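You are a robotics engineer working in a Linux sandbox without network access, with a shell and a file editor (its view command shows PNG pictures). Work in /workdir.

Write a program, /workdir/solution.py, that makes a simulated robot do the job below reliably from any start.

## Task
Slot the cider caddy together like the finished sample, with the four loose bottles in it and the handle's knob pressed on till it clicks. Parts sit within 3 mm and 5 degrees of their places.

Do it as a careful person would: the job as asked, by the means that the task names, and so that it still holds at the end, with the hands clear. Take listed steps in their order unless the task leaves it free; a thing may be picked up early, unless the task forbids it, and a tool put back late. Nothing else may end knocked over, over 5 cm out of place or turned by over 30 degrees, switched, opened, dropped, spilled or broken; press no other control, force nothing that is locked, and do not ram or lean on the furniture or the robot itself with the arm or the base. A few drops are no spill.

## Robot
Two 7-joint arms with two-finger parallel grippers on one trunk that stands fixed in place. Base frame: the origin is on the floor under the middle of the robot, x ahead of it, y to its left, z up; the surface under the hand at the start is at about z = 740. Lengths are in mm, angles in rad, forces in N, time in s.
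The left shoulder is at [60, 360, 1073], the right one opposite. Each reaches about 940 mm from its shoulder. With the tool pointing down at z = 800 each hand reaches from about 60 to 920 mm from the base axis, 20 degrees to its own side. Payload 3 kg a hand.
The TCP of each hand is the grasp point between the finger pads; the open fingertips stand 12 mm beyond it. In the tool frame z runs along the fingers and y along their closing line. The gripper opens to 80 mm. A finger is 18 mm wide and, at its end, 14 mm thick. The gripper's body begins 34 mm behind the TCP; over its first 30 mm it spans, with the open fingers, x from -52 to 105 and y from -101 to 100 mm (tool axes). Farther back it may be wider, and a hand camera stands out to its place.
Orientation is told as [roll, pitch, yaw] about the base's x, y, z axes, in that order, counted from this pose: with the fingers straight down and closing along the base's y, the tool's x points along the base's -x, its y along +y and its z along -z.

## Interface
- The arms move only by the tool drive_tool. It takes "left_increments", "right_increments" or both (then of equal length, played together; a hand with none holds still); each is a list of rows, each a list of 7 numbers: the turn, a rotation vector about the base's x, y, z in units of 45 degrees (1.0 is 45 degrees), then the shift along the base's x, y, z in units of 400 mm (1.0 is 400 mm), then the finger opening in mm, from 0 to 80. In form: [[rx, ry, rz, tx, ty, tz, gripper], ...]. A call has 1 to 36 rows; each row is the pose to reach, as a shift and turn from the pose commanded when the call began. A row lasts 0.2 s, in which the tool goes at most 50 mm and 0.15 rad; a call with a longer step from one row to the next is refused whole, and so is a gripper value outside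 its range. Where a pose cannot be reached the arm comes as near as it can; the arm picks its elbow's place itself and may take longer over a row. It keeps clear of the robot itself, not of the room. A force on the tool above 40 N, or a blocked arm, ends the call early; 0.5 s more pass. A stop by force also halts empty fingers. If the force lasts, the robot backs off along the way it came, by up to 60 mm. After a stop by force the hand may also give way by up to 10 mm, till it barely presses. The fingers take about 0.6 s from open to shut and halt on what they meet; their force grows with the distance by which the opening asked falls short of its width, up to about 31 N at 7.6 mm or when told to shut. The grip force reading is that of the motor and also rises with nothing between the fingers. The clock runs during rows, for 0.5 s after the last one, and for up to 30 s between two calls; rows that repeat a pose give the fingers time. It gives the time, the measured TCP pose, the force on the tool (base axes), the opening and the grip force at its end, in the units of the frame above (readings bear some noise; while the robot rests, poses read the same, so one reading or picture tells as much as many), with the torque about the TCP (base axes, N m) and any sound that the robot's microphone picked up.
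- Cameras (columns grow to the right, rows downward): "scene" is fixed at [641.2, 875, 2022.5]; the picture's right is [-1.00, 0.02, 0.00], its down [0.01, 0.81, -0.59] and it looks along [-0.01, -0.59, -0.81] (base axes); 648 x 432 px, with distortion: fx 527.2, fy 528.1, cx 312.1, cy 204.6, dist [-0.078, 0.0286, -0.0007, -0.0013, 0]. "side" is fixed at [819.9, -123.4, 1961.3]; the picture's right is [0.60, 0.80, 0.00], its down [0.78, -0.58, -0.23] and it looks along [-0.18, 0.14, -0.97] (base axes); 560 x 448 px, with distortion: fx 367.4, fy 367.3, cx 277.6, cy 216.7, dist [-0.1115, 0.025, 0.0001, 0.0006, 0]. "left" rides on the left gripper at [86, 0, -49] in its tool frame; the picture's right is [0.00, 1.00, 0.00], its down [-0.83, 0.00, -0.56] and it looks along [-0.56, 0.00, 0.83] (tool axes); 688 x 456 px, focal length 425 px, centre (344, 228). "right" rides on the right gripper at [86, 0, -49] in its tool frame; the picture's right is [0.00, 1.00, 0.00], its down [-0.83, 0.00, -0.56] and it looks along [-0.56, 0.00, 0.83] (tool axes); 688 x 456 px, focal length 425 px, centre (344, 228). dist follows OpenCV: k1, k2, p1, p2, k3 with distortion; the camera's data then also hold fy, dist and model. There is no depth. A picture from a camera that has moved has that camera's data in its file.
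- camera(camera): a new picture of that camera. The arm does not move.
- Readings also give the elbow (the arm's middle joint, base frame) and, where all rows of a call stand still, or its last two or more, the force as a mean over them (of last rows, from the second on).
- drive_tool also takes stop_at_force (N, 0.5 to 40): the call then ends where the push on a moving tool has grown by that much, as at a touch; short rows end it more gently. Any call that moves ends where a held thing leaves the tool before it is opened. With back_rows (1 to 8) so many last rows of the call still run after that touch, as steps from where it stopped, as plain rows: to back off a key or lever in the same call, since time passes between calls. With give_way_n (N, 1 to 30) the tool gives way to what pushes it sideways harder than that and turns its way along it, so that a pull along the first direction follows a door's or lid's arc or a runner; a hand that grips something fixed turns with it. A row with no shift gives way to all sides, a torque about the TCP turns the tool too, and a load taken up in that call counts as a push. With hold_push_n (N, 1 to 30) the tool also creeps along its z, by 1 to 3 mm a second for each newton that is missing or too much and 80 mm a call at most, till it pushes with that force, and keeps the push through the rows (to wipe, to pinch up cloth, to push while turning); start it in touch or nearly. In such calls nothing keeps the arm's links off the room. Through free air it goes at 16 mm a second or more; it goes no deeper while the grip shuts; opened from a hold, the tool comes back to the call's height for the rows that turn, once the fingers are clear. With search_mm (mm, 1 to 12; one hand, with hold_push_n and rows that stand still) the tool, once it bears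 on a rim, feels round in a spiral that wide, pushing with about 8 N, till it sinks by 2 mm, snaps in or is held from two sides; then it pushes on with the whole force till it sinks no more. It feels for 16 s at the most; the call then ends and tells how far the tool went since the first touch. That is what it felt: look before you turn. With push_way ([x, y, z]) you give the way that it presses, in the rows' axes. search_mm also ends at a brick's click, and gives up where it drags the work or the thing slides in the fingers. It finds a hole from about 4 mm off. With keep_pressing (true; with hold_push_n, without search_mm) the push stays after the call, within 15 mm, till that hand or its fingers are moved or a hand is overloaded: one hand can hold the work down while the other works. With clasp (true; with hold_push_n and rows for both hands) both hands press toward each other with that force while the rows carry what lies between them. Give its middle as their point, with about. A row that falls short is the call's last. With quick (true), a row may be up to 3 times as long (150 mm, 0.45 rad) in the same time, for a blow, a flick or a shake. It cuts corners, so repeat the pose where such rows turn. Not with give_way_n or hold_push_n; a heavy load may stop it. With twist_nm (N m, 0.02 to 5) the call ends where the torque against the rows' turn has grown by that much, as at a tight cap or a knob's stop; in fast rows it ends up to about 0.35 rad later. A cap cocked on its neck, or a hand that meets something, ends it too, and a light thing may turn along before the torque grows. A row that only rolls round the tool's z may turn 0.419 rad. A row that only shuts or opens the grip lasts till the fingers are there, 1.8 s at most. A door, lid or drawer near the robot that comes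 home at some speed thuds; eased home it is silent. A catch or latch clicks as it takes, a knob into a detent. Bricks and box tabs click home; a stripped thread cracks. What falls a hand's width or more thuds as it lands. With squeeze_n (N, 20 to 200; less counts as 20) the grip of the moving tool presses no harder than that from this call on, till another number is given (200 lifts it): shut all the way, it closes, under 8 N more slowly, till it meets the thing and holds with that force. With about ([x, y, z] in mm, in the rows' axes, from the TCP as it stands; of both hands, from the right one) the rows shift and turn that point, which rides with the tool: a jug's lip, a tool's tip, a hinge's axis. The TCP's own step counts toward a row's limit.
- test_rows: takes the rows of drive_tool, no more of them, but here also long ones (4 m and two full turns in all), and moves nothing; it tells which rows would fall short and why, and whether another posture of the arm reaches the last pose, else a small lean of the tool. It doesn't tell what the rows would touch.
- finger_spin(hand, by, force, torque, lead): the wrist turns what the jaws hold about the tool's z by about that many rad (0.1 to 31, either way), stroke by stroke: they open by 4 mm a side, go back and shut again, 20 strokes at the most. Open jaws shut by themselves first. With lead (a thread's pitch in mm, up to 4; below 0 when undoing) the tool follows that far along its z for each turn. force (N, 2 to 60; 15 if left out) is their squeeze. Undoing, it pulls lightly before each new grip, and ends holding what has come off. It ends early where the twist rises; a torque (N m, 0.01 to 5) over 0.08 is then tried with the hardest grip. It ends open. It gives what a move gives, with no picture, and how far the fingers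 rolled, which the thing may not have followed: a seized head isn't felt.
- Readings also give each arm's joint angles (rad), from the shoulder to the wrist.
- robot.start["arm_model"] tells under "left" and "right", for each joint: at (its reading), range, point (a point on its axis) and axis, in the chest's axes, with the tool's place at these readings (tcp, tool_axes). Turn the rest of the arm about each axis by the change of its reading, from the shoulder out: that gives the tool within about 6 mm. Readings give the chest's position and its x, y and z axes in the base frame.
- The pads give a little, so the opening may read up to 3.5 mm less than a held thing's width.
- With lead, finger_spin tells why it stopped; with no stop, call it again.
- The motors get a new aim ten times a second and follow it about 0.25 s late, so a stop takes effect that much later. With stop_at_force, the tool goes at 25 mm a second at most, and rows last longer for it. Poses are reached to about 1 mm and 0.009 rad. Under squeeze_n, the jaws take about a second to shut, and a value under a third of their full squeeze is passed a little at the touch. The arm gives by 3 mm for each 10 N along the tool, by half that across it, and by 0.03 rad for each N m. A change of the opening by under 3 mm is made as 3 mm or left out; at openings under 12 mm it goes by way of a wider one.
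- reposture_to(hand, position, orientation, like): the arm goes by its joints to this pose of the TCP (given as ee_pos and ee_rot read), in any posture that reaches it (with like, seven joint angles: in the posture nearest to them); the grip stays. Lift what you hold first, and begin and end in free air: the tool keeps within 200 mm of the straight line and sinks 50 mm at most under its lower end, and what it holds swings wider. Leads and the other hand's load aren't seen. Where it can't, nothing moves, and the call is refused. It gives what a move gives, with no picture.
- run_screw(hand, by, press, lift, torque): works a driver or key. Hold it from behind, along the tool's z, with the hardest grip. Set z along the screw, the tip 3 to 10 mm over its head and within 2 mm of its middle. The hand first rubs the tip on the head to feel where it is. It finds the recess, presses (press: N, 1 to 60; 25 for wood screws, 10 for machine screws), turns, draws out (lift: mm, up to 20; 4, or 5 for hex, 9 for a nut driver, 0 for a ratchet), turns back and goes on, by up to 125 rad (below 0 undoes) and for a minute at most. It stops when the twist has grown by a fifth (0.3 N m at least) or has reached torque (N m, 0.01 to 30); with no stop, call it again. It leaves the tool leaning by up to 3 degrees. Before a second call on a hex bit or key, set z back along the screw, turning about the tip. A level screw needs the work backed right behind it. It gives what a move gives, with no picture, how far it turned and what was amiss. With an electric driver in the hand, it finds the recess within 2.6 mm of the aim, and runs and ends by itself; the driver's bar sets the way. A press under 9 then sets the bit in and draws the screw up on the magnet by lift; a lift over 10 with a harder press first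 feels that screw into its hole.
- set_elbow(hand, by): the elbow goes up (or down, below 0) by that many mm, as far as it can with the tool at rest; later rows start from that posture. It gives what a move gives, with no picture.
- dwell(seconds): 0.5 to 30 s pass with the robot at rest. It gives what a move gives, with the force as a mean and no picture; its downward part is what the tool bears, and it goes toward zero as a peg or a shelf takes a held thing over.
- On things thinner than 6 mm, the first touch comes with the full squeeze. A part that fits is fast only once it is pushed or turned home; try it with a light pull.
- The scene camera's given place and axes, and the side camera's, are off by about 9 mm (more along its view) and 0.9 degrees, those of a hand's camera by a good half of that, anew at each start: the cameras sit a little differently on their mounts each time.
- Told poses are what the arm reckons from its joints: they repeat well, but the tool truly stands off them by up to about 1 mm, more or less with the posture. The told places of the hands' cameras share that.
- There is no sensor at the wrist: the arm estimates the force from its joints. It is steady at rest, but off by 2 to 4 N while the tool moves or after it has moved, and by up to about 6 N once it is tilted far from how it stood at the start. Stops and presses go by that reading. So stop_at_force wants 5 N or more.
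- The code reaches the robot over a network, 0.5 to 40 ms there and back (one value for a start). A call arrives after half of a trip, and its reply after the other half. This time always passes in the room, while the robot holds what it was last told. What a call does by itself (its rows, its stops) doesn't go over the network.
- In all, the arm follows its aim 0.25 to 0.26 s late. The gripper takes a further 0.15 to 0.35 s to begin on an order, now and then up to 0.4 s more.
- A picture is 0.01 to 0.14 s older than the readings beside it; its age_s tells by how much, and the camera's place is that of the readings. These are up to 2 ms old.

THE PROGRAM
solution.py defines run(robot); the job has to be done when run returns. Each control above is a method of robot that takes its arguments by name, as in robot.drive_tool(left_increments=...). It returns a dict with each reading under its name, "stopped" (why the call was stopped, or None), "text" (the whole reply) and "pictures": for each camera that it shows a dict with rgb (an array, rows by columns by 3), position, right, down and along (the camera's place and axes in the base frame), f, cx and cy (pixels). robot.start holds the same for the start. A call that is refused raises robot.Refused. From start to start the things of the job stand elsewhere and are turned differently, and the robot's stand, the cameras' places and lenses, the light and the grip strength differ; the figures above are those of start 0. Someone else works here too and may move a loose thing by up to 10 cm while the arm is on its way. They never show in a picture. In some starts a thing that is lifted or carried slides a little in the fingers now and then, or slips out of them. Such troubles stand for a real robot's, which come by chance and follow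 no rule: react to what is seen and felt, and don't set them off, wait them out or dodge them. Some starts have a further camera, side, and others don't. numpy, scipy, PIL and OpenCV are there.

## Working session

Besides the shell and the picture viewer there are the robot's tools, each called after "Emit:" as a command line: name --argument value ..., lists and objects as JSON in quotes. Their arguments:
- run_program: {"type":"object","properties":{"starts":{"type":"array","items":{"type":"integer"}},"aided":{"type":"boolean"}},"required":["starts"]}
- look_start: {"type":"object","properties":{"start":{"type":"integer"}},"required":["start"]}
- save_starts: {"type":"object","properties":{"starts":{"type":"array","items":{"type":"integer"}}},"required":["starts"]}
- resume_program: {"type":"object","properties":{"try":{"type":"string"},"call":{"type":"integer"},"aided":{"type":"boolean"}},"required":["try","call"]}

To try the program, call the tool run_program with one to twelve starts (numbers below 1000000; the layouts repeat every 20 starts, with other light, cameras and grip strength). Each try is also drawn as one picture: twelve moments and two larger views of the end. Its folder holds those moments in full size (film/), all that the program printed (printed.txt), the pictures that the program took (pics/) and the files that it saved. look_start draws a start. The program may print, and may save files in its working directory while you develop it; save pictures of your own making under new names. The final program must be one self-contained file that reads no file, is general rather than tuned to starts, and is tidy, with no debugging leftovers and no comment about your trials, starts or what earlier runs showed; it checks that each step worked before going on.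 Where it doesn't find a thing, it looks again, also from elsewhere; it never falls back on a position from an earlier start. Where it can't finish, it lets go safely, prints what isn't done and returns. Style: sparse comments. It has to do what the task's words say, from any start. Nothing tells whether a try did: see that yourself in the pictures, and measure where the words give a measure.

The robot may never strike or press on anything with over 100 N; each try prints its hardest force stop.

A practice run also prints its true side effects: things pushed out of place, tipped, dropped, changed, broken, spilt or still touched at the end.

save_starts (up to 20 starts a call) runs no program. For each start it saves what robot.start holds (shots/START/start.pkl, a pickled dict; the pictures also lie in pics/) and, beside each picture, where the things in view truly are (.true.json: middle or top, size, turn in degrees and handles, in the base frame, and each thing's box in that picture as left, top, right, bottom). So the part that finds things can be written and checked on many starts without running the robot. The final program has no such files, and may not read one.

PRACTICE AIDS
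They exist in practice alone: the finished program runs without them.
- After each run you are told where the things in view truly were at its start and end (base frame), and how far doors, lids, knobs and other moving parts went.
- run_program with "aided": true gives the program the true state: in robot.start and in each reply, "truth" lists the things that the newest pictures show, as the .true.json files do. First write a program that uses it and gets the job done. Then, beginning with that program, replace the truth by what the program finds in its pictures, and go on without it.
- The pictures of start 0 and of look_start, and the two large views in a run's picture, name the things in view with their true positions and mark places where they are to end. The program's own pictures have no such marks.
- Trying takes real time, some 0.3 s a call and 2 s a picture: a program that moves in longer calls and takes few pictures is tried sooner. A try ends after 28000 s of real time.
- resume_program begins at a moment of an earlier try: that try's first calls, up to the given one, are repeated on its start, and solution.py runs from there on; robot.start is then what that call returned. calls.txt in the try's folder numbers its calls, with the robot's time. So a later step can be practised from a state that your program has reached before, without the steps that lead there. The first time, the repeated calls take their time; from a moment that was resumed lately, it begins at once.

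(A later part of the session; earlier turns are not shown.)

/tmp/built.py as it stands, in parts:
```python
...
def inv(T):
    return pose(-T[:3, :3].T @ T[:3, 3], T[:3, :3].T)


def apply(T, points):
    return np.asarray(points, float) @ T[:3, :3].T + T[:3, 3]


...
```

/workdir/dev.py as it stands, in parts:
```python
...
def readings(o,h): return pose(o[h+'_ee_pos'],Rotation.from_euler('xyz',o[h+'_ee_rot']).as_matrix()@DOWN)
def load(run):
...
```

```bash
cd /workdir; for s in 14 3 22 45 66; do echo == $s; grep -v -E "^(grip|  raise)" runs/016_start$s/notes.txt | cut -c1-200; done; grep -n -A12 "start 22" /dev/null; python3 - <<'E'
from dev import *
for s in (14,3,22,45):
    log=pickle.load(open(f'/workdir/runs/016_start{s}/log.pkl','rb'))
    for k,(n,kw,o) in enumerate(log):
        if o and 'held thing left' in (o.get('stopped') or ''):
            print('##',s,k)
            for j in range(k-3,k+2):
                n,kw,o=log[j]
                if n!='drive_tool': continue
                h='left' if 'left_increments' in kw else 'right'
                T=readings(o,h);print(j,len(kw[h+'_increments']),o['time_s'],T[:3,3],T[:3,2],o[h+'_width'],o[h+'_gripper_force'],(o['stopped'] or '')[:18],[(t['name'][-4:],apply(inv(T),t['centre']).round().tolist(),t['tilt']) for t in o['truth'] if t['foot_top_z'][0]>770 or t['tilt']%180>3 and 'handle' not in t['name']])
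E
```

```text
== 14
  REPLY 18 ['heard thud, thud', 'stopped in row 14 (right hand) the held thing left the tool; the commanded pose is now the measured one']
knob the knob slipped out of the fingers [ 696.8 -126.  1049.6]
peg ok [[-5, -1, 19], [-4, 0, 19], [-5, -1, 19], [-5, -1, 19], [-5, 0, 19], [-5, 0, 19], [-5, 0, 19], [-5, -1, 19]]
cider ok [[14, 2, 58], [13, 1, 57], [13, 2, 57], [13, 1, 58], [14, 1, 58], [14, 1, 58], [13, 1, 57], [14, 1, 57]]
end ok [[0, 1, 97], [0, 1, 97], [1, 1, 97], [0, 1, 96], [0, 1, 97], [0, 1, 97], [0, 1, 96], [1, 1, 96]]
peg ok [[-7, -1, 18], [-6, -1, 18], [-6, -1, 18], [-7, -1, 18], [-6, 0, 18], [-7, -1, 19], [-7, 0, 18], [-6, -1, 18]]
cider ok [[-1, 0, 60], [0, 0, 60], [-1, 0, 60], [-1, 0, 60], [0, 0, 59], [0, 0, 59], [-1, 0, 59], [-1, 0, 60]]
end ok [[0, -1, 98], [0, -1, 97], [0, -1, 98], [0, 0, 98], [0, -1, 98], [0, -1, 97], [1, -1, 98], [0, 0, 98]]
cider ok [[-15, 0, 58], [-15, 1, 57], [-15, 1, 58], [-15, 1, 58], [-15, 1, 58], [-15, 1, 58], [-15, 1, 57], [-15, 0, 58]]
== 3
knob ok [[-1, 0, 7], [-1, 0, 7], [0, 0, 6], [0, 0, 6], [-1, 1, 6], [0, 0, 6], [0, 0, 6], [-1, 1, 6]]
peg ok [[0, 0, 21], [0, 0, 20], [0, 1, 20], [0, 0, 20], [0, 0, 20], [0, 0, 20], [0, 0, 20], [0, 0, 20]]
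cider ok [[-2, 0, 59], [-2, 0, 58], [-1, 0, 59], [-1, 0, 59], [-1, 0, 59], [-1, 0, 59], [-1, 0, 59], [-1, 0, 59]]
end ok [[-1, 0, 97], [-1, 0, 99], [0, 0, 100], [0, 0, 99], [0, 1, 99], [-1, 1, 100], [-1, 1, 99], [0, 0, 99]]
  REPLY 104 ['stopped in row 7 (right hand) the held thing left the tool; the commanded pose is now the measured one']
peg the peg slipped out of the fingers [ 448.9 -382.2  823.4]
cider ok [[-1, 0, 59], [-1, 0, 60], [-1, 0, 59], [-1, 0, 59], [-1, 0, 59], [-1, 0, 59], [-1, 0, 59], [-1, 0, 59]]
end ok [[0, 0, 97], [-1, 0, 97], [-1, 0, 97], [0, 0, 97], [0, 1, 97], [0, 1, 98], [0, 0, 101], [0, 0, 101]]
cider ok [[-23, 0, 54], [-24, 0, 54], [-24, -1, 55], [-23, 0, 55], [-23, 0, 55], [-24, 0, 54], [-23, 0, 55], [-23, 0, 54]]
== 22
knob ok [[-2, 0, 9], [-2, 0, 9], [-2, 0, 9], [-1, 0, 9], [-2, 0, 9], [-1, -1, 9], [-1, -1, 9], [-1, -1, 9]]
peg ok [[0, 0, 20], [0, -1, 20], [0, 0, 21], [0, 0, 21], [0, 0, 21], [0, -1, 20], [0, -1, 20], [0, 0, 21]]
  REPLY 45 ['stopped in row 11 (right hand) the held thing left the tool; the commanded pose is now the measured one']
peg the peg slipped out of the fingers [642.   52.4 836.2]
cider ok [[0, 0, 60], [0, 0, 60], [0, 0, 60], [0, 0, 59], [0, -1, 60], [0, -1, 60], [0, -1, 60], [0, -1, 60]]
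  REPLY 85 ['heard thud', 'stopped in row 14 (right hand) the held thing left the tool; the commanded pose is now the measured one']
end the end slipped out of the fingers [ 687.9 -323.8 1229.7]
  REPLY 88 ['right hand out of reach, approached as far as the arm can row 1']
  REPLY 89 ['right hand out of reach, approached as far as the arm can row 1']
peg no clear way for the right arm [ 688.1 -324.1 1229. ]
cider ok [[2, 1, 61], [2, 0, 61], [1, 0, 60], [1, 0, 61], [2, 1, 60], [1, 0, 61], [2, 0, 61], [2, 1, 60]]
end ok [[47, 1, 85], [47, 1, 85], [47, 0, 85], [47, 0, 85], [47, 0, 85], [47, 0, 85], [47, 0, 85], [47, 0, 85]]
cider ok [[-24, 0, 54], [-24, 0, 54], [-24, 0, 53], [-23, -1, 54], [-24, 0, 54], [-24, 0, 54], [-24, 0, 54], [-24, 0, 54]]
== 45
knob ok [[1, 0, 9], [1, 0, 9], [1, 0, 8], [1, -1, 8], [2, 0, 8], [2, 0, 8], [2, 0, 8], [2, 0, 8]]
  REPLY 42 ['heard thud', 'stopped in row 4 (right hand) the held thing left the tool; the commanded pose is now the measured one']
peg the peg slipped out of the fingers [ 428.3 -414.6 1076. ]
cider ok [[1, 0, 59], [0, 0, 59], [1, 0, 60], [1, 0, 60], [1, 1, 60], [0, 0, 59], [1, 0, 59], [1, 0, 59]]
end ok [[0, 0, 98], [0, 0, 98], [1, 0, 98], [1, 0, 97], [0, 0, 98], [1, 0, 97], [0, 0, 98], [0, 0, 97]]
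cider ok [[0, 0, 59], [0, 0, 60], [0, 0, 60], [0, 0, 60], [0, 1, 59], [0, 0, 59], [0, 0, 60], [0, 0, 60]]
end ok [[0, 0, 96], [-1, 0, 97], [-1, 0, 97], [0, 0, 96], [0, 0, 96], [-1, 0, 97], [0, 0, 96], [0, -1, 97]]
cider ok [[-24, 0, 55], [-24, -1, 55], [-23, 0, 55], [-23, -1, 55], [-23, 0, 55], [-23, 0, 55], [-23, 0, 55], [-23, 0, 55]]
== 66
knob ok [[-2, 0, 8], [-2, 0, 8], [-2, 0, 9], [-2, 0, 9], [-2, 1, 9], [-2, 0, 9], [-2, -1, 9], [-2, 1, 8]]
peg ok [[0, 0, 20], [0, 0, 20], [0, -1, 20], [0, 0, 20], [-1, 0, 20], [-1, 0, 20], [-1, 0, 20], [-1, 0, 20]]
cider ok [[24, 0, 55], [24, -1, 55], [23, 0, 55], [23, -1, 55], [23, 0, 55], [23, 0, 55], [23, -1, 55], [24, -1, 55]]
end ok [[0, 0, 98], [0, 0, 97], [0, 0, 97], [0, 0, 97], [0, 0, 97], [0, 0, 98], [0, 0, 98], [0, -1, 97]]
peg ok [[-1, 0, 21], [0, 0, 21], [-1, 0, 21], [0, 0, 21], [-1, 0, 21], [-1, 0, 21], [0, 0, 21], [0, 0, 21]]
cider ok [[0, 0, 60], [-1, 0, 60], [-1, 0, 60], [0, 0, 60], [0, 0, 60], [0, -1, 60], [0, 0, 60], [0, -1, 59]]
end ok [[-1, 0, 97], [-1, 0, 97], [-1, 0, 97], [0, 0, 97], [0, 0, 97], [-1, 0, 97], [0, 0, 97], [0, 0, 97]]
cider ok [[-1, 0, 59], [0, 0, 59], [0, 0, 60], [-1, 0, 60], [0, 0, 60], [0, -1, 60], [0, 0, 59], [-1, 0, 59]]
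## 14 18
15 8 26.3 [ 717.4 -118.9  799.1] [ 0.06 -0.34 -0.94] 26.9 40.3  [('knob', [-1.0, -0.0, 9.0], 0)]
16 12 29.2 [ 717.6 -118.6 1049.1] [ 0.05 -0.34 -0.94] 26.9 40.0  [('knob', [-2.0, -0.0, 9.0], 0)]
17 16 32.9 [ 718.  -119.1 1048.9] [ 0.06 -0.34 -0.94] 26.9 39.7  [('knob', [-1.0, 0.0, 9.0], 0)]
18 16 36.0 [ 696.8 -126.  1049.6] [ 0.05 -0.34 -0.94] 0.0 9.8 stopped in row 14  []
19 2 37.7 [ 696.9 -125.8 1049.6] [ 0.05 -0.34 -0.94] 79.8 0.1  []
## 3 104
101 1 257.9 [ 455.4 -386.   808.1] [-0.26  0.22 -0.94] 48.4 0.0  []
102 7 259.8 [ 449.1 -381.8  784.5] [-0.26  0.22 -0.94] 48.4 0.2  []
103 2 261.6 [ 448.9 -382.   785.1] [-0.26  0.22 -0.94] 26.0 37.9  []
104 8 263.3 [ 448.9 -382.2  823.4] [-0.26  0.22 -0.94] 0.0 29.8 stopped in row 7 ( []
105 2 264.8 [ 448.9 -382.2  823.4] [-0.26  0.22 -0.94] 79.8 0.0  []
## 22 45
42 16 108.3 [ 641.7   52.5 1076.4] [-0.  0. -1.] 25.3 43.0  [(' peg', [0.0, -1.0, 20.0], 2)]
43 16 112.0 [ 641.7   52.4 1077. ] [-0.  0. -1.] 25.3 43.5  [(' peg', [0.0, -1.0, 20.0], 2)]
44 16 115.8 [ 642.1   52.2 1076.6] [-0.  0. -1.] 25.3 43.2  [(' peg', [0.0, -0.0, 21.0], 2)]
45 12 118.3 [642.   52.4 836.2] [-0.  0. -1.] 0.0 30.0 stopped in row 11  [(' peg', [48.0, 1.0, 86.0], 90)]
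46 2 119.9 [642.1  52.4 836.2] [-0.  0. -1.] 80.0 0.1  [(' peg', [48.0, 1.0, 86.0], 90)]
## 22 85
82 16 212.4 [ 708.2 -323.3 1229. ] [ 0. -0. -1.] 11.7 42.9  [(' peg', [15.0, 366.0, 477.0], 90), (' end', [0.0, -0.0, 97.0], 0)]
83 16 216.1 [ 707.8 -322.9 1228.8] [-0.   -0.01 -1.  ] 11.7 43.4  [(' peg', [14.0, 365.0, 477.0], 90), (' end', [-0.0, -1.0, 97.0], 0)]
84 16 219.8 [ 707.8 -322.8 1228.8] [ 0. -0. -1.] 11.5 42.8  [(' peg', [15.0, 365.0, 477.0], 90), (' end', [0.0, -1.0, 102.0], 0)]
85 16 223.0 [ 687.9 -323.8 1229.7] [-0. -0. -1.] 0.0 33.2 stopped in row 14  [(' peg', [-5.0, 360.0, 479.0], 90), (' end', [9.0, -65.0, 388.0], 40)]
86 2 224.7 [ 688.1 -324.1 1228.9] [-0. -0. -1.] 79.6 0.0  [(' peg', [-5.0, 361.0, 478.0], 90), (' end', [9.0, -64.0, 387.0], 40)]
## 45 42
39 16 99.0 [ 495.6 -423.6 1075.7] [-0. -0. -1.] 20.0 28.1  [(' peg', [0.0, 1.0, 20.0], 0)]
40 16 102.7 [ 495.6 -423.7 1076.1] [-0. -0. -1.] 20.0 27.9  [(' peg', [0.0, 1.0, 20.0], 0)]
41 16 106.5 [ 495.6 -423.9 1076.4] [-0. -0. -1.] 20.0 28.0  [(' peg', [1.0, 0.0, 19.0], 0)]
42 16 107.6 [ 428.3 -414.6 1076. ] [ 0.01 -0.01 -1.  ] 0.0 19.1 stopped in row 4 ( [(' peg', [-27.0, -12.0, 292.0], 4)]
43 2 109.1 [ 428.4 -414.5 1075.7] [ 0. -0. -1.] 79.9 0.0  [(' peg', [-94.0, -12.0, 326.0], 90)]
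```

```bash
cd /workdir && ls && wc -l src/*.py
```

```text
bexp.sh
dev.py
e1.py
e2.py
ek.py
er.py
ev.py
exp.py
exp_base.py
hooks.py
lab.pkl
lay.py
mkres.py
mkworlds.py
mock.py
mont.py
p.py
pics
q.py
rect.py
res.pkl
runs
shots
solution.py
src
start0
sum.sh
t.py
t1.py
t2.py
t2b.py
t2c.py
t3.py
t4.py
t5.py
t6.py
tc.py
te.py
tl.py
tr.py
v
worlds
worlds.txt
  240 src/a_geometry.py
   70 src/b_parts.py
   26 src/c0_colour.py
  227 src/c_vision.py
   83 src/d_search.py
  349 src/e_arm.py
  156 src/f_bench.py
  370 src/g_plan.py
  514 src/h_job.py
    8 src/z_note.py
 2043 total
```

```bash
cd /workdir && cat src/a_geometry.py src/b_parts.py
```

```text
"""Slots the cider caddy together with two arms, guided by the hand cameras."""
import itertools
from contextlib import suppress

import cv2
import numpy as np
from scipy import ndimage
from scipy.sparse.csgraph import dijkstra
from scipy.spatial.transform import Rotation

TABLE = 740.0
X, Y, Z = np.eye(3)
DOWN = np.diag([-1.0, 1.0, -1.0])
rad = np.radians
norm = np.linalg.norm


# ---------------------------------------------------------------- poses

def pose(p=(0, 0, 0), R=None):
    T = np.eye(4)
    T[:3, 3] = p
    if R is not None:
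        T[:3, :3] = R
    return T


def turn(v):
    return cv2.Rodrigues(np.asarray(v, float))[0]


def turn_of(R):
    return Rotation.from_matrix(R[:3, :3]).as_rotvec()


def spin(axis, degrees):
    return pose(R=turn(axis * rad(degrees)))


def at(x=0.0, y=0.0, z=0.0, yaw=0.0):
    return pose((x, y, z), turn(Z * rad(yaw)))


def inv(T):
    return pose(-T[:3, :3].T @ T[:3, 3], T[:3, :3].T)


def apply(T, points):
    return np.asarray(points, float) @ T[:3, :3].T + T[:3, 3]


def shifted(T, by):
    return pose(T[:3, 3] + by, T[:3, :3])


def trued(T):
    return pose(T[:3, 3], turn(turn_of(T)))


def nudged(T, step):
    return trued(T @ pose(step[:3], turn(step[3:])))


def step_between(A, B):
    D = inv(A) @ B
    return np.r_[D[:3, 3], turn_of(D)]


def gap(A, B):
    step = step_between(A, B)
    return norm(step[:3]), np.degrees(norm(step[3:]))


def blend(A, B, share):
    R = turn(share * turn_of(B[:3, :3] @ A[:3, :3].T)) @ A[:3, :3]
    return pose(A[:3, 3] + share * (B[:3, 3] - A[:3, 3]), R)


def heading(T):
    return np.degrees(np.arctan2(T[1, 0], T[0, 0]))


def unit(v):
    return v / np.maximum(norm(v, axis=-1, keepdims=True), 1e-9)


def wrap(degrees, period=360):
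    return (degrees + period / 2) % period - period / 2


# ---------------------------------------------------------------- solids

class Outline:
    """Signed distance to a polygon with holes, from a raster."""
    CELL, RIM = 0.25, 12.0

    def __init__(self, loops):
        self.low = loops[0].min(0) - self.RIM
        self.high = loops[0].max(0) + self.RIM
        size = ((self.high - self.low) / self.CELL).astype(int) + 2
        solid = np.zeros(size[::-1], np.uint8)
        for k, loop in enumerate(loops):
            corners = np.round((loop - self.low) / self.CELL * 16).astype(np.int32)
            cv2.fillPoly(solid, [corners], int(k == 0), shift=4)
        outer, inner = (cv2.distanceTransform(m, cv2.DIST_L2, cv2.DIST_MASK_PRECISE) for m in (1 - solid, solid))
        self.field = np.where(solid, 1 - inner, outer) * self.CELL

    def distance(self, u, v):
        cu, cv = np.clip(u, self.low[0], self.high[0]), np.clip(v, self.low[1], self.high[1])
        d = self.field[((cv - self.low[1]) / self.CELL + 0.5).astype(int), ((cu - self.low[0]) / self.CELL + 0.5).astype(int)]
        out = np.hypot(u - cu, v - cv)
        return np.where(out > 0, np.maximum(np.hypot(d, out), out + self.RIM), d)


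def oriented(loop, sign):
    loop = np.array(loop, float)
    area = np.sum(loop[:, 0] * np.roll(loop[:, 1], -1) - loop[:, 1] * np.roll(loop[:, 0], -1))
    return loop if area * sign > 0 else loop[::-1]


class Prism:
    """A polygon with holes, drawn out along one axis."""

    def __init__(self, colour, outline, axis, low, high, holes=()):
        self.colour, self.axis, self.low, self.high = colour, axis, low, high
        self.uv = [k for k in range(3) if k != axis]
        loops = [oriented(outline, 1)] + [oriented(h, -1) for h in holes]
        self.outline = Outline(loops)
        self.edges, self.patches = [], []
        w = np.eye(3)[axis]
        for loop in loops:
            corners = np.zeros((len(loop), 3))
            corners[:, self.uv] = loop
            if loop is loops[0]:
                self.patches += [corners + low * w, corners + high * w]
                self.patches += [np.array([a + low * w, b + low * w, b + high * w, a + high * w])
                                 for a, b in zip(corners, np.roll(corners, -1, 0))]
            side = np.roll(loop, -1, 0) - loop
            normals = np.zeros_like(corners)
            normals[:, self.uv] = unit(side[:, ::-1] * [1, -1])
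            for k, (a, b) in enumerate(zip(corners, np.roll(corners, -1, 0))):
                self.edges += [(a + low * w, b + low * w, normals[k], -w), (a + high * w, b + high * w, normals[k], w),
                               (a + low * w, a + high * w, normals[k], normals[k - 1])]

    def distance(self, p):
        flat = self.outline.distance(p[..., self.uv[0]], p[..., self.uv[1]])
        deep = np.abs(p[..., self.axis] - (self.low + self.high) / 2) - (self.high - self.low) / 2
        return np.minimum(np.maximum(flat, deep), 0) + np.hypot(np.maximum(flat, 0), np.maximum(deep, 0))


class Lathe:
    """A profile of (radius, height) turned about z."""
    SIDES = 32

    def __init__(self, colour, profile):
        self.colour = colour
        profile = np.array(profile, float)
        self.outline = Outline([np.r_[profile, profile[::-1] * [-1, 1]]])
        side = np.diff(profile, axis=0)
        normals = unit(side[:, ::-1] * [1, -1])
        step = 2 * np.pi / self.SIDES

        def round_(q, k):
            return np.array([q[0] * np.cos(k * step), q[0] * np.sin(k * step), q[1]])

        self.edges = []
        self.patches = [np.array([round_(q, k) for k in range(0, self.SIDES, 2)]) for q in profile[1:-1]]
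        self.patches += [np.array([round_(q, k) for q in profile] + [round_(q, k + self.SIDES / 2) for q in profile[::-1]])
                         for k in range(0, self.SIDES // 2, 2)]
        for k, j in itertools.product(range(self.SIDES), range(1, len(profile) - 1)):
            self.edges.append((round_(profile[j], k), round_(profile[j], k + 1),
                               round_(normals[j - 1], k + 0.5), round_(normals[j], k + 0.5)))
            if abs(normals[j][0]) > 0.1:
                self.edges.append((round_(profile[j], k), round_(profile[j + 1], k),
                                   round_(normals[j], k - 0.5), round_(normals[j], k + 0.5)))

    def distance(self, p):
        return self.outline.distance(np.hypot(p[..., 0], p[..., 1]), p[..., 2])


def rectangle(u0, u1, v0, v1):
    return [(u0, v0), (u1, v0), (u1, v1), (u0, v1)]


def circle(u, v, radius):
    return [(u + radius * np.cos(a), v + radius * np.sin(a)) for a in np.arange(24) * np.pi / 12]


def mirrored(half):
    return half + [(-u, v) for u, v in half[::-1]]


def block(colour, x, y, z):
    return Prism(colour, rectangle(*x, *y), 2, *z)


class Shape:
    """Solids that move as one, with points along their edges and over their faces."""

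    def __init__(self, name, solids, pitch=3.0, sheen=0.03):
        self.name, self.solids, self.sheen = name, solids, sheen
        self.round = isinstance(solids[0], Lathe)
        patches = [patch for solid in solids for patch in solid.patches]
        self.corners, self.cuts = np.concatenate(patches), np.cumsum([len(patch) for patch in patches])[:-1]
        rows = []
        for solid in solids:
            for a, b, n1, n2 in solid.edges:
                count = max(1, int(norm(b - a) / pitch))
                rows += [np.r_[a + (b - a) * (k + 0.5) / count, unit(b - a), n1, n2, solid.colour] for k in range(count)]
        rows = np.array(rows)
        self.low, self.high = rows[:, :3].min(0), rows[:, :3].max(0)
        self.middle, self.radius = (self.low + self.high) / 2, norm(self.high - self.low) / 2
        rows = rows[self.distance(rows[:, :3] + 0.5 * unit(rows[:, 6:9] + rows[:, 9:12])) > 0.1]
        self.points, self.tangents, self.n1, self.n2 = (rows[:, k:k + 3] for k in (0, 3, 6, 9))
        self.colours = rows[:, 12].astype(int)
        self.crease = np.sum(self.n1 * self.n2, 1) < 0.8
        self.hull = self.points[np.unique(np.round(self.points / 6), axis=0, return_index=True)[1]]

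    def distance(self, p):
        return np.min([solid.distance(p) for solid in self.solids], 0)

    def entry(self, eye, points, short=1.0):
        """Share of the way from the eye to each point at which this shape is met; inf where it is not."""
        way = points - eye
        length = norm(way, axis=1)
        with np.errstate(divide="ignore", invalid="ignore"):
            t0, t1 = (self.low - 0.2 - eye) / way, (self.high + 0.2 - eye) / way
        t = np.maximum(np.minimum(t0, t1).max(1), 0)
        last = np.minimum(np.maximum(t0, t1).min(1), 1 - short / length)
        found = np.full(len(points), np.inf)
        live = np.flatnonzero(t < last)
        for _ in range(60):
            if not len(live):
                break
            d = self.distance(eye + way[live] * t[live, None])
            met = d < -0.2
            found[live[met]] = t[live[met]]
            t[live] += np.maximum(d + 0.3, 0.8) / length[live]
            live = live[~met & (t[live] < last[live])]
        return found


# ---------------------------------------------------------------- the kit (origins: middle of the foot)

GREY, WOOD, BLUE, GREEN, BROWN, GOLD, BLACK = range(7)
SHOULDER, BOARD_TOP = 65.9, 28.0
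END_X, PEG_X, RAIL_Y, RAIL_Z, HOLE_Z, CELL = 72.3, 88.9, 69.2, 50.0, 180.0, 34.8


def make_floor():
    half = [(110, -22), (110, 22), (SHOULDER, 22), (SHOULDER, 64)]
    outline = [(SHOULDER, -64), (SHOULDER, -22)] + half
    holes = [rectangle(s * 78.1, s * 99.6, -6.6, 6.6) for s in (1, -1)]
    solids = [Prism(WOOD, mirrored(outline), 2, 16, BOARD_TOP, holes)]
    for s in (1, -1):
        solids.append(block(WOOD, (s * 42, s * 58), (-60, 60), (0, 16)))
        solids.append(Prism(WOOD, [(s * 110, -22), (s * 116, -18), (s * 116, 18), (s * 110, 22)], 2, 18.5, 25.5))
    return Shape("floor", solids)


def make_end():
    half = [(88, 0), (88, 100), (76, 100), (73.9, 96), (73.9, 75), (64.7, 75), (64.7, 96), (22.3, 190), (13.3, 202.3)]
    return Shape("end", [Prism(BLUE, mirrored(half), 1, -6, 6, [rectangle(-22.7, 22.7, 15.4, 28.6), circle(0, HOLE_Z, 8.6)])])


def make_rail():
    half = [(65.5, 0), (65.5, 25), (79.1, 25), (79.1, 0), (98, 0), (98, 50)]
    return Shape("rail", [Prism(GREEN, mirrored(half), 1, -4, 4)])


def make_divider(name, flip):
    half = [(63, 0), (63, 60), (7, 60), (4.6, 56), (4.6, 30)]
    return Shape(name, [Prism(WOOD, [(u, 60 - v if flip else v) for u, v in mirrored(half)], 1, -4, 4)])


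def make_peg():
    half = [(4, 0), (6, 5), (6, 25), (12.9, 25), (12.9, 52)]
    return Shape("peg", [Prism(BROWN, mirrored(half), 1, -10, 10)], 2.0)


def make_rack():
    walls = [(-75, -59.5), (-50.5, -4.5), (4.5, 48.5), (61.5, 75)]
    return Shape("rack", [block(BROWN, (-50, 50), (-75, 75), (0, 8))] + [block(BROWN, (-50, 50), w, (8, 28)) for w in walls])


def make_rest():
    posts = [block(WOOD, (x - 6, x + 6), (s * 8.8, s * 22), (5, 25)) for x in (-55, 55) for s in (1, -1)]
    return Shape("rest", [block(WOOD, (-70, 70), (-22, 22), (0, 5))] + posts)


FLOOR, END, RAIL, PEG, RACK, REST = make_floor(), make_end(), make_rail(), make_peg(), make_rack(), make_rest()
LOWER, UPPER = make_divider("lower divider", False), make_divider("upper divider", True)
HOLDER = Shape("holder", [Prism(WOOD, rectangle(-60, 60, -25, 25), 2, 0, 30,
                                [rectangle(x - 11, x + 11, -6.6, 6.6) for x in (-30, 30)])])
KNOB = Shape("knob", [Lathe(BROWN, [(0, 0), (14, 0), (14, 18), (11, 21), (0, 21)])], 2.0)
HANDLE = Shape("handle", [Lathe(BROWN, [(0, 0), (11, 0), (14, 3), (14, 15.8), (0, 15.8)]),
                          Lathe(WOOD, [(0, 15.8), (8, 15.8), (8, 182), (5, 187), (0, 187)])], 2.5)
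BOTTLE = Shape("bottle", [Lathe(BROWN, [(0, 0), (23.5, 0), (25.5, 3), (25.5, 72), (22.3, 84), (15.3, 98), (12.3, 110), (12, 126), (0, 126)]),
                          Lathe(GOLD, [(0, 126), (14, 126), (13.5, 132), (0, 132)])], sheen=0.25)

# The gripper, in the tool frame. A finger's pad lies at y = 0; BLIND is the room it may hide from the hand's camera.
FINGER = Shape("finger", [Prism(BLACK, [(0, 12), (14, 12), (14, -4), (24, -24), (24, -36), (9, -36), (8, -5), (0, -4)], 0, -9.5, 9.5)])
BLIND = Shape("blind", [Prism(BLACK, [(-1, 13.5), (16, 13.5), (17, -4), (27, -24), (27, -40), (-1, -40)], 0, -11, 11)])
PALM = Shape("palm", [
    Prism(GREY, mirrored([(93, -34), (101, -44), (101, -112)]), 0, -21, 21),
    Prism(GREY, circle(0, 0, 47)[::2], 2, -250, -98), block(GREY, (-60, 30), (-92, 92), (-150, -108)),
    block(BLACK, (-52, -21), (-15, 15), (-85, -44)),
    Prism(BLACK, [(21, -88), (68, -66), (68, -54), (88, -40), (112, -68), (92, -88), (21, -104)], 1, -18, 18)])
PAD = 4.0
LENS = pose((86, 0, -48), turn([0, 0, np.pi / 2]) @ turn([-rad(34.2), 0, 0]))
```

```bash
cd /workdir && cat src/c0_colour.py | cut -c1-250; cat src/c_vision.py src/d_search.py
```

```text
def ramp(x, zero, one):
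    return np.clip((x - zero) / (one - zero), 0, 1)


def classify(rgb):
    """For each pixel how well it suits each colour of the kit, with the table taken as grey."""
    logs = np.log(rgb + 6)
    red, blue, light = logs[..., 0] - logs[..., 1], logs[..., 2] - logs[..., 1], logs[..., 1]
    white = np.array([0.03, -0.11, 5.0])
    for spread_ in (0.12, 0.06):
        table = (np.hypot(red - white[0], blue - white[1]) < spread_) & (light > 4.1) & (light < 5.5)
        if table.mean() > 0.03:
            white = np.array([np.median(c[table][::7]) for c in (red, blue, light)], np.float32)
    cast = ramp(light, 5.58, 5.35)
    red, blue, light = red - white[0] * cast, blue - white[1] * cast, light - white[2]
    chroma, hue = np.hypot(red, blue), np.degrees(np.arctan2(blue, red))
    out = np.zeros(rgb.shape[:2] + (6,), np.float32)
    out[..., GREY] = ramp(chroma, 0.19, 0.11) * ramp(light, -1.1, -0.6)
    out[..., WOOD] = ramp(chroma, 0.12, 0.2) * ramp(hue, -82, -74) * ramp(hue, -38, -48) * ramp(light, -1.7, -0.9)
    out[..., BLUE] = ramp(0.55 * blue - 0.8 * red, 0.12, 0.25)
    out[..., GREEN] = ramp(chroma, 0.2, 0.35) * ramp(hue, -135, -120) * ramp(hue, -82, -89)
    out[..., BROWN] = ramp(red, 0.06, 0.18) * np.maximum(ramp(hue, -72, -60) * ramp(light, -0.4, -0.85), ramp(hue, -48, -40))
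    out[..., GOLD] = ramp(chroma, 0.14, 0.25) * ramp(hue, -100, -92) * ramp(hue, -66, -74)
    return out


# ---------------------------------------------------------------- seeing

class Thing:
    def __init__(self, shape, T):
        self.shape, self.T = shape, T

    @property
    def name(self):
        return self.shape.name

    @property
    def p(self):
        return self.T[:3, 3]

    @property
    def middle(self):
        return apply(self.T, self.shape.middle)

    def distance(self, points):
        return self.shape.distance(apply(inv(self.T), points))


def fingers(shape, tool, width):
    return [Thing(shape, tool @ at(yaw=yaw) @ at(y=width / 2)) for yaw in (0, 180)]


class Mount:
    """How a camera truly sits against its told place."""

    def __init__(self):
        self.T = np.eye(4)


class Eye:
    """A hand's camera with the tool at some pose; hands are the parts of the robot that it may see."""

    def __init__(self, tool, mount, hands):
        self.told, self.mount, self.slack, self.hands = tool @ LENS, mount, np.eye(4), hands
        self.f, self.centre, self.size = np.array([425.0, 425.0]), np.array([343.5, 227.5]), np.array([688, 456])

    @property
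    def T(self):
        return self.told @ self.mount.T @ self.slack

    def project(self, points):
        q = apply(inv(self.T), points)
        return q[..., :2] / np.maximum(q[..., 2:], 1.0) * self.f + self.centre

    def rays(self, pixels):
        flat = (np.asarray(pixels, float) - self.centre) / self.f
        return np.concatenate([flat, np.ones_like(flat[..., :1])], -1) @ self.T[:3, :3].T

    def inside(self, pixels, rim=2):
        return np.all((pixels > rim) & (pixels < self.size - 1 - rim), -1)

    def faces(self, thing):
        q = apply(inv(self.T), thing.middle)
        return np.all(np.abs(q[:2]) < (q[2] + 2 * thing.shape.radius) * self.size / 2 / self.f + thing.shape.radius)

    def cover(self, things, grow=0):
        """The pixels that these things take up."""
        mask = np.zeros(self.size[::-1], np.uint8)
        for thing in things:
            corners = apply(thing.T, thing.shape.corners)
            pixels = self.project(corners)
            if ((corners - self.T[:3, 3]) @ self.T[:3, 2]).min() > 10 and self.inside(pixels, -100).any():
                for patch in np.split(np.round(pixels).astype(np.int32), thing.shape.cuts):
                    cv2.fillPoly(mask, [patch], 1)
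        return cv2.dilate(mask, np.ones((2 * grow + 1, 2 * grow + 1), np.uint8)) > 0

    def first(self, points, things, short=1.0):
        """For each point the index of the nearest thing in front of it, or -1."""
        eye = self.T[:3, 3]
        best, index = np.full(len(points), np.inf), np.full(len(points), -1)
        length = norm(points - eye, axis=1)
        ways = (points - eye) / length[:, None]
        for k, thing in enumerate(things):
            to = thing.middle - eye
            near = np.flatnonzero((norm(np.cross(ways, to), axis=1) < thing.shape.radius) & (ways @ to - thing.shape.radius < length))
            if len(near):
                back = inv(thing.T)
                t = thing.shape.entry(apply(back, eye), apply(back, points[near]), short)
                closer = t < best[near]
                best[near[closer]], index[near[closer]] = t[closer], k
        return index


class View(Eye):
    def __init__(self, picture, tool, mount, hands):
        axes = Rotation.from_matrix(np.array([picture["right"], picture["down"], picture["along"]]).T).as_matrix()
        super().__init__(pose(tool[:3, 3], axes @ LENS[:3, :3].T), mount, hands)
        self.smooth = cv2.GaussianBlur(picture["rgb"].astype(np.float32), (0, 0), 0.6)
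        self.classes = classify(self.smooth)
        self.f = np.array([picture["f"], picture.get("fy", picture["f"])])
        self.centre = np.array([picture["cx"], picture["cy"]]) - 0.5
        self.size = np.array(self.smooth.shape[1::-1])


def sample(image, pixels):
    flat = pixels.reshape(-1, 2).astype(np.float32)
    padded = np.resize(flat, (-(-len(flat) // 256), 256, 2))
    layers = [cv2.remap(np.ascontiguousarray(image[..., k:k + 4]), padded, None, cv2.INTER_LINEAR,
                        borderMode=cv2.BORDER_REPLICATE).reshape(padded.size // 2, -1) for k in range(0, image.shape[2], 4)]
    return np.hstack(layers)[:len(flat)].reshape(*pixels.shape[:-1], -1)


class Edges:
    """The edge points of a thing that a view should show, and where the picture has them."""

    def __init__(self, view, thing, others, reach):
        shape, self.view, self.thing = thing.shape, view, thing
        eye = apply(inv(thing.T), view.T[:3, 3])
        ways = unit(eye - shape.points)
        face1, face2 = np.sum(ways * shape.n1, 1), np.sum(ways * shape.n2, 1)
        rim = (face1 > 0) != (face2 > 0)
        world = apply(thing.T, shape.points)
        pixels = view.project(world)
        ahead = (world - view.T[:3, 3]) @ view.T[:3, 2] > 30
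        index = np.flatnonzero((rim | (shape.crease & (np.minimum(face1, face2) > 0.1))) & ahead & view.inside(pixels, 4))
        if len(index):
            lifted = shape.points[index] + 0.4 * unit(shape.n1[index] + shape.n2[index])
            index = index[view.first(apply(thing.T, lifted), [thing] + others + view.hands) < 0]
        along = view.project(apply(thing.T, shape.points[index] + 0.5 * shape.tangents[index])) - pixels[index]
        keep = norm(along, axis=1) > 0.1
        index, along = index[keep], unit(along[keep])
        self.index, self.points, self.count = index, shape.points[index], len(index)
        self.rim = rim[index]
        if not self.count:
            self.normals, self.targets, self.weights = np.zeros((0, 2)), np.zeros((0, 2)), np.zeros(0)
            return
        pixels, normals = pixels[index], along[:, ::-1] * [1, -1]
        outward = view.project(apply(thing.T, self.points + 0.5 * (shape.n1 + shape.n2)[index])) - pixels
        normals *= np.where(np.sum(outward * normals, 1) < 0, -1, 1)[:, None]
        self.normals = normals
        self.match(pixels, along, shape.colours[index], reach)

    def match(self, pixels, along, colours, reach):
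        offsets = np.arange(-reach - 3, reach + 3.1, 0.5)
        line = pixels[:, None] + offsets[:, None] * self.normals[:, None]
        profile = np.mean([sample(self.view.smooth, line + k * along[:, None]) for k in (-1.5, 0, 1.5)], 0)
        rows = np.arange(self.count)
        own = sample(self.view.classes, line)[rows, :, colours]
        slope = norm(profile[:, 2:] - profile[:, :-2], axis=2)
        level = np.sqrt(profile[:, 6:-6].mean(2) / 128 + 0.15)
        left, here, right = slope[:, 4:-6], slope[:, 5:-5], slope[:, 6:-4]
        inner, outer = np.maximum(own[:, 1:-11], own[:, 3:-9]), own[:, 11:-1]
        likely = np.where(self.rim[:, None], (self.thing.shape.sheen + inner) * (1.3 - outer), 0.03 + np.minimum(inner, outer))
        strength = np.minimum(here / level, 25) * likely * ((here >= left) & (here > right))
        offsets = offsets[6:-6]
        pick = np.argmax(strength * np.exp(-0.5 * (offsets / (0.7 * reach)) ** 2), 1)
        a, b, c = left[rows, pick], here[rows, pick], right[rows, pick]
        offset = offsets[pick] + 0.25 * np.clip((a - c) / np.minimum(a - 2 * b + c, -1e-6), -1, 1)
        self.targets = pixels + offset[:, None] * self.normals
        self.weights = np.clip((strength[rows, pick] - 2.0) / 8, 0, 1) * np.where(self.rim, 1.0, 0.5)

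    def residuals(self):
        return np.sum((self.view.project(apply(self.thing.T, self.points)) - self.targets) * self.normals, 1)

    def slopes(self):
        """How the residuals change with a step of the thing and with a step of the camera."""
        to_camera = inv(self.view.T) @ self.thing.T
        q = apply(to_camera, self.points)
        n = self.normals * self.view.f
        g = np.c_[n, -np.sum(n * q[:, :2], 1) / q[:, 2]] / q[:, 2:]
        local = g @ to_camera[:3, :3]
        return np.c_[local, np.cross(self.points, local)], -np.c_[g, np.cross(q, g)]


def spread(shift, tilt=None, z=None, yaw=None):
    degrees = [tilt, tilt, tilt if yaw is None else yaw]
    return np.r_[shift, shift, shift if z is None else z, rad(degrees)]


def carried(A):
    """Turns a small step of a frame into the step of a frame that stands at A in it."""
    R = A[:3, :3].T
    return np.block([[R, -R @ np.cross(np.eye(3), A[:3, 3])], [np.zeros((3, 3)), R]])


def fit(free, views, others=(), reaches=(8, 5, 3, 2), groups=(), mounts=(), slack=None):
    """Moves the things in free (thing: spread of its pose) till their edges lie on those of the views.

    A group (things, frame, spread) also moves as one; slack (view: spread) lets single pictures shift.
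    Returns for each thing the share of its outline that was found and the number of outline points.
    """
    spreads = {**free, **{mount: spread(6, 0.6, 9) for mount in mounts}, **(slack or {}), **{k: g[2] for k, g in enumerate(groups)}}
    for view in slack or ():
        view.slack = np.eye(4)
    place = {owner: slice(6 * k, 6 * k + 6) for k, owner in enumerate(spreads)}
    stiffness = np.concatenate(list(spreads.values())) ** -2.0
    total = np.zeros(len(stiffness))
    links = {thing: [(thing, np.eye(6))] + [(k, carried(inv(frame) @ thing.T))
                                            for k, (members, frame, _) in enumerate(groups) if thing in members] for thing in free}
    scene = list(free) + [o for o in others if o not in free]
    for reach in reaches:
        sets = [Edges(view, thing, [o for o in scene if o is not thing], reach) for view in views for thing in free if view.faces(thing)]
        sets = [e for e in sets if e.count]
        for scale in (0.5 * reach, 0.3 * reach, max(0.15 * reach, 0.5)):
            H, b = np.diag(stiffness), stiffness * total
            for e in sets:
                r = e.residuals()
                w = e.weights / (1 + (r / scale) ** 2) ** 2 / max(scale, 1.0) ** 2 * min(1.0, 100 / e.count)
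                by_thing, by_camera = e.slopes()
                parts = [(place[owner], by_thing @ A) for owner, A in links[e.thing]]
                parts += [(place[owner], by_camera) for owner in (e.view.mount, e.view) if owner in place]
                for i, Ji in parts:
                    b[i] += Ji.T @ (w * r)
                    for j, Jj in parts:
                        H[i, j] += Ji.T @ (w[:, None] * Jj)
            step = -np.linalg.solve(H, b)
            total += step
            for k, (members, frame, _) in enumerate(groups):
                change = nudged(frame, step[place[k]]) @ inv(frame)
                for thing in members:
                    thing.T = trued(change @ thing.T)
            for owner in (*free, *mounts):
                owner.T = nudged(owner.T, step[place[owner]])
            for view in slack or ():
                view.slack = nudged(view.slack, step[place[view]])
    quality = {}
    for thing in free:
        found = [((np.abs(e.residuals()) < 1.2) & (e.weights > 0.1))[e.rim] for e in sets if e.thing is thing]
        found = np.concatenate(found) if found else np.zeros(0)
        quality[thing] = (found.mean() if len(found) else 0.0, len(found))
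    return quality


# ---------------------------------------------------------------- searching

ROOM = (370, 1120), (-680, 680)
RESTING = spread(15, 0.3, 0.5, 8)


class Template:
    """Points in and round some parts (shape, pose) as they rest, sorted by height and colour."""

    def __init__(self, parts, period=180, lowest=2.0, play=spread(0.01, 0.01)):
        self.parts, self.period, self.play = parts, period, play
        things = [Thing(shape, T) for shape, T in parts]
        points = np.concatenate([apply(t.T, t.shape.hull) for t in things])
        low, high = points.min(0), points.max(0)
        self.reach = norm(points[:, :2], axis=1).max() + 15
        self.layers = []
        random = np.random.default_rng(0)
        foot = max(low[2] + 2, lowest)
        for z in np.linspace(foot, high[2] - 2.5, int(np.clip((high[2] - foot) / 6, 2, 7))):
            grid = np.stack(np.meshgrid(*(np.arange(low[k] - 12, high[k] + 12, 1.5) for k in (0, 1)), [z]), -1).reshape(-1, 3)
            solids = [(solid.colour, solid.distance(apply(inv(t.T), grid))) for t in things for solid in t.shape.solids]
            nearest = np.min([d for _, d in solids], 0)
            for colour in {c for c, _ in solids}:
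                own = np.min([d for c, d in solids if c == colour], 0)
                inner, outer = grid[(own < -1) & (own > -14), :2], grid[(own < 11) & (nearest > 5), :2]
                if len(inner) > 8:
                    self.layers.append((z, colour, *(random.permutation(p)[:40] for p in (inner, outer))))


def standing(shape):
    return Template([(shape, at())], 0 if shape.round else 180, {BOTTLE: 80, PEG: 20, FLOOR: 20}.get(shape, 6))


def unexplained(views, known):
    return [{None: (~view.cover(list(known) + view.hands, 2)).astype(np.float32)} for view in views]


def evidence(views, known, z, colour, xs, ys):
    """How much the views agree that this colour lies at each cell of a level plane."""
    plane = np.array([[xs[1] - xs[0], 0, xs[0]], [0, ys[1] - ys[0], ys[0]], [0, 0, z], [0, 0, 1]])
    sums = np.zeros((len(ys), len(xs), 2), np.float32)
    for view, free in zip(views, known):
        K = np.array([[view.f[0], 0, view.centre[0]], [0, view.f[1], view.centre[1]], [0, 0, 1]])
        H = K @ (inv(view.T) @ plane)[:3]
        if colour not in free:
            free[colour] = cv2.merge([(view.classes[..., colour] - view.classes[..., GREY]) * free[None], free[None]])
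        ahead = H[2, 0] * np.arange(len(xs)) + H[2, 1] * np.arange(len(ys))[:, None] + H[2, 2] > 30
        sums += ahead[..., None] * cv2.warpPerspective(free[colour], H, (len(xs), len(ys)), flags=cv2.INTER_LINEAR | cv2.WARP_INVERSE_MAP)
    return sums[..., 0] / (sums[..., 1] + 0.5)


def search(template, views, known, area=ROOM, count=4, cell=3.0):
    """The likeliest places (score, pose on the table) of a template, leaving out what the known things explain."""
    rim = int(template.reach / cell) + 1
    xs, ys = (np.arange(low - rim * cell, high + rim * cell, cell) for low, high in area)
    free = unexplained(views, known)
    maps = [evidence(views, free, TABLE + z, colour, xs, ys) for z, colour, _, _ in template.layers]
    rows, columns = len(ys) - 2 * rim, len(xs) - 2 * rim
    best, best_yaw = np.full((rows, columns), -9, np.float32), np.zeros((rows, columns))
    for yaw in np.arange(0, template.period or 1, np.clip(500 / template.reach, 4, 15)):
        R, score = at(yaw=yaw)[:2, :2], np.zeros((rows, columns), np.float32)
        for layer, (_, _, inner, outer) in zip(maps, template.layers):
            for points, weight in ((inner, 1.0), (outer, -0.4)):
                part = np.zeros_like(score)
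                for i, j in np.round(points @ R.T / cell).astype(int) + rim:
                    part += layer[j:j + rows, i:i + columns]
                score += part * np.float32(weight / max(len(points), 1) / len(maps))
        best_yaw[score > best] = yaw
        best = np.maximum(best, score)
    peaks = np.argwhere((best == ndimage.maximum_filter(best, 11)) & (best > 0.1))
    peaks = sorted(peaks, key=lambda cell_: -best[tuple(cell_)])[:count]
    return [(best[j, i], at(xs[i + rim], ys[j + rim], TABLE, best_yaw[j, i])) for j, i in peaks]


def table_outline(views, known):
    """The table top as a convex polygon."""
    xs, ys = np.arange(300, 1300, 4.0), np.arange(-800, 800, 4.0)
    grey = evidence(views, unexplained(views, known), TABLE, GOLD, xs, ys) < -0.45
    labels, _ = ndimage.label(ndimage.binary_opening(grey, iterations=4))
    rows, columns = np.nonzero(labels == np.argmax(np.bincount(labels.ravel())[1:]) + 1)
    return cv2.convexHull(np.c_[xs[columns], ys[rows]].astype(np.float32))[:, 0]
```

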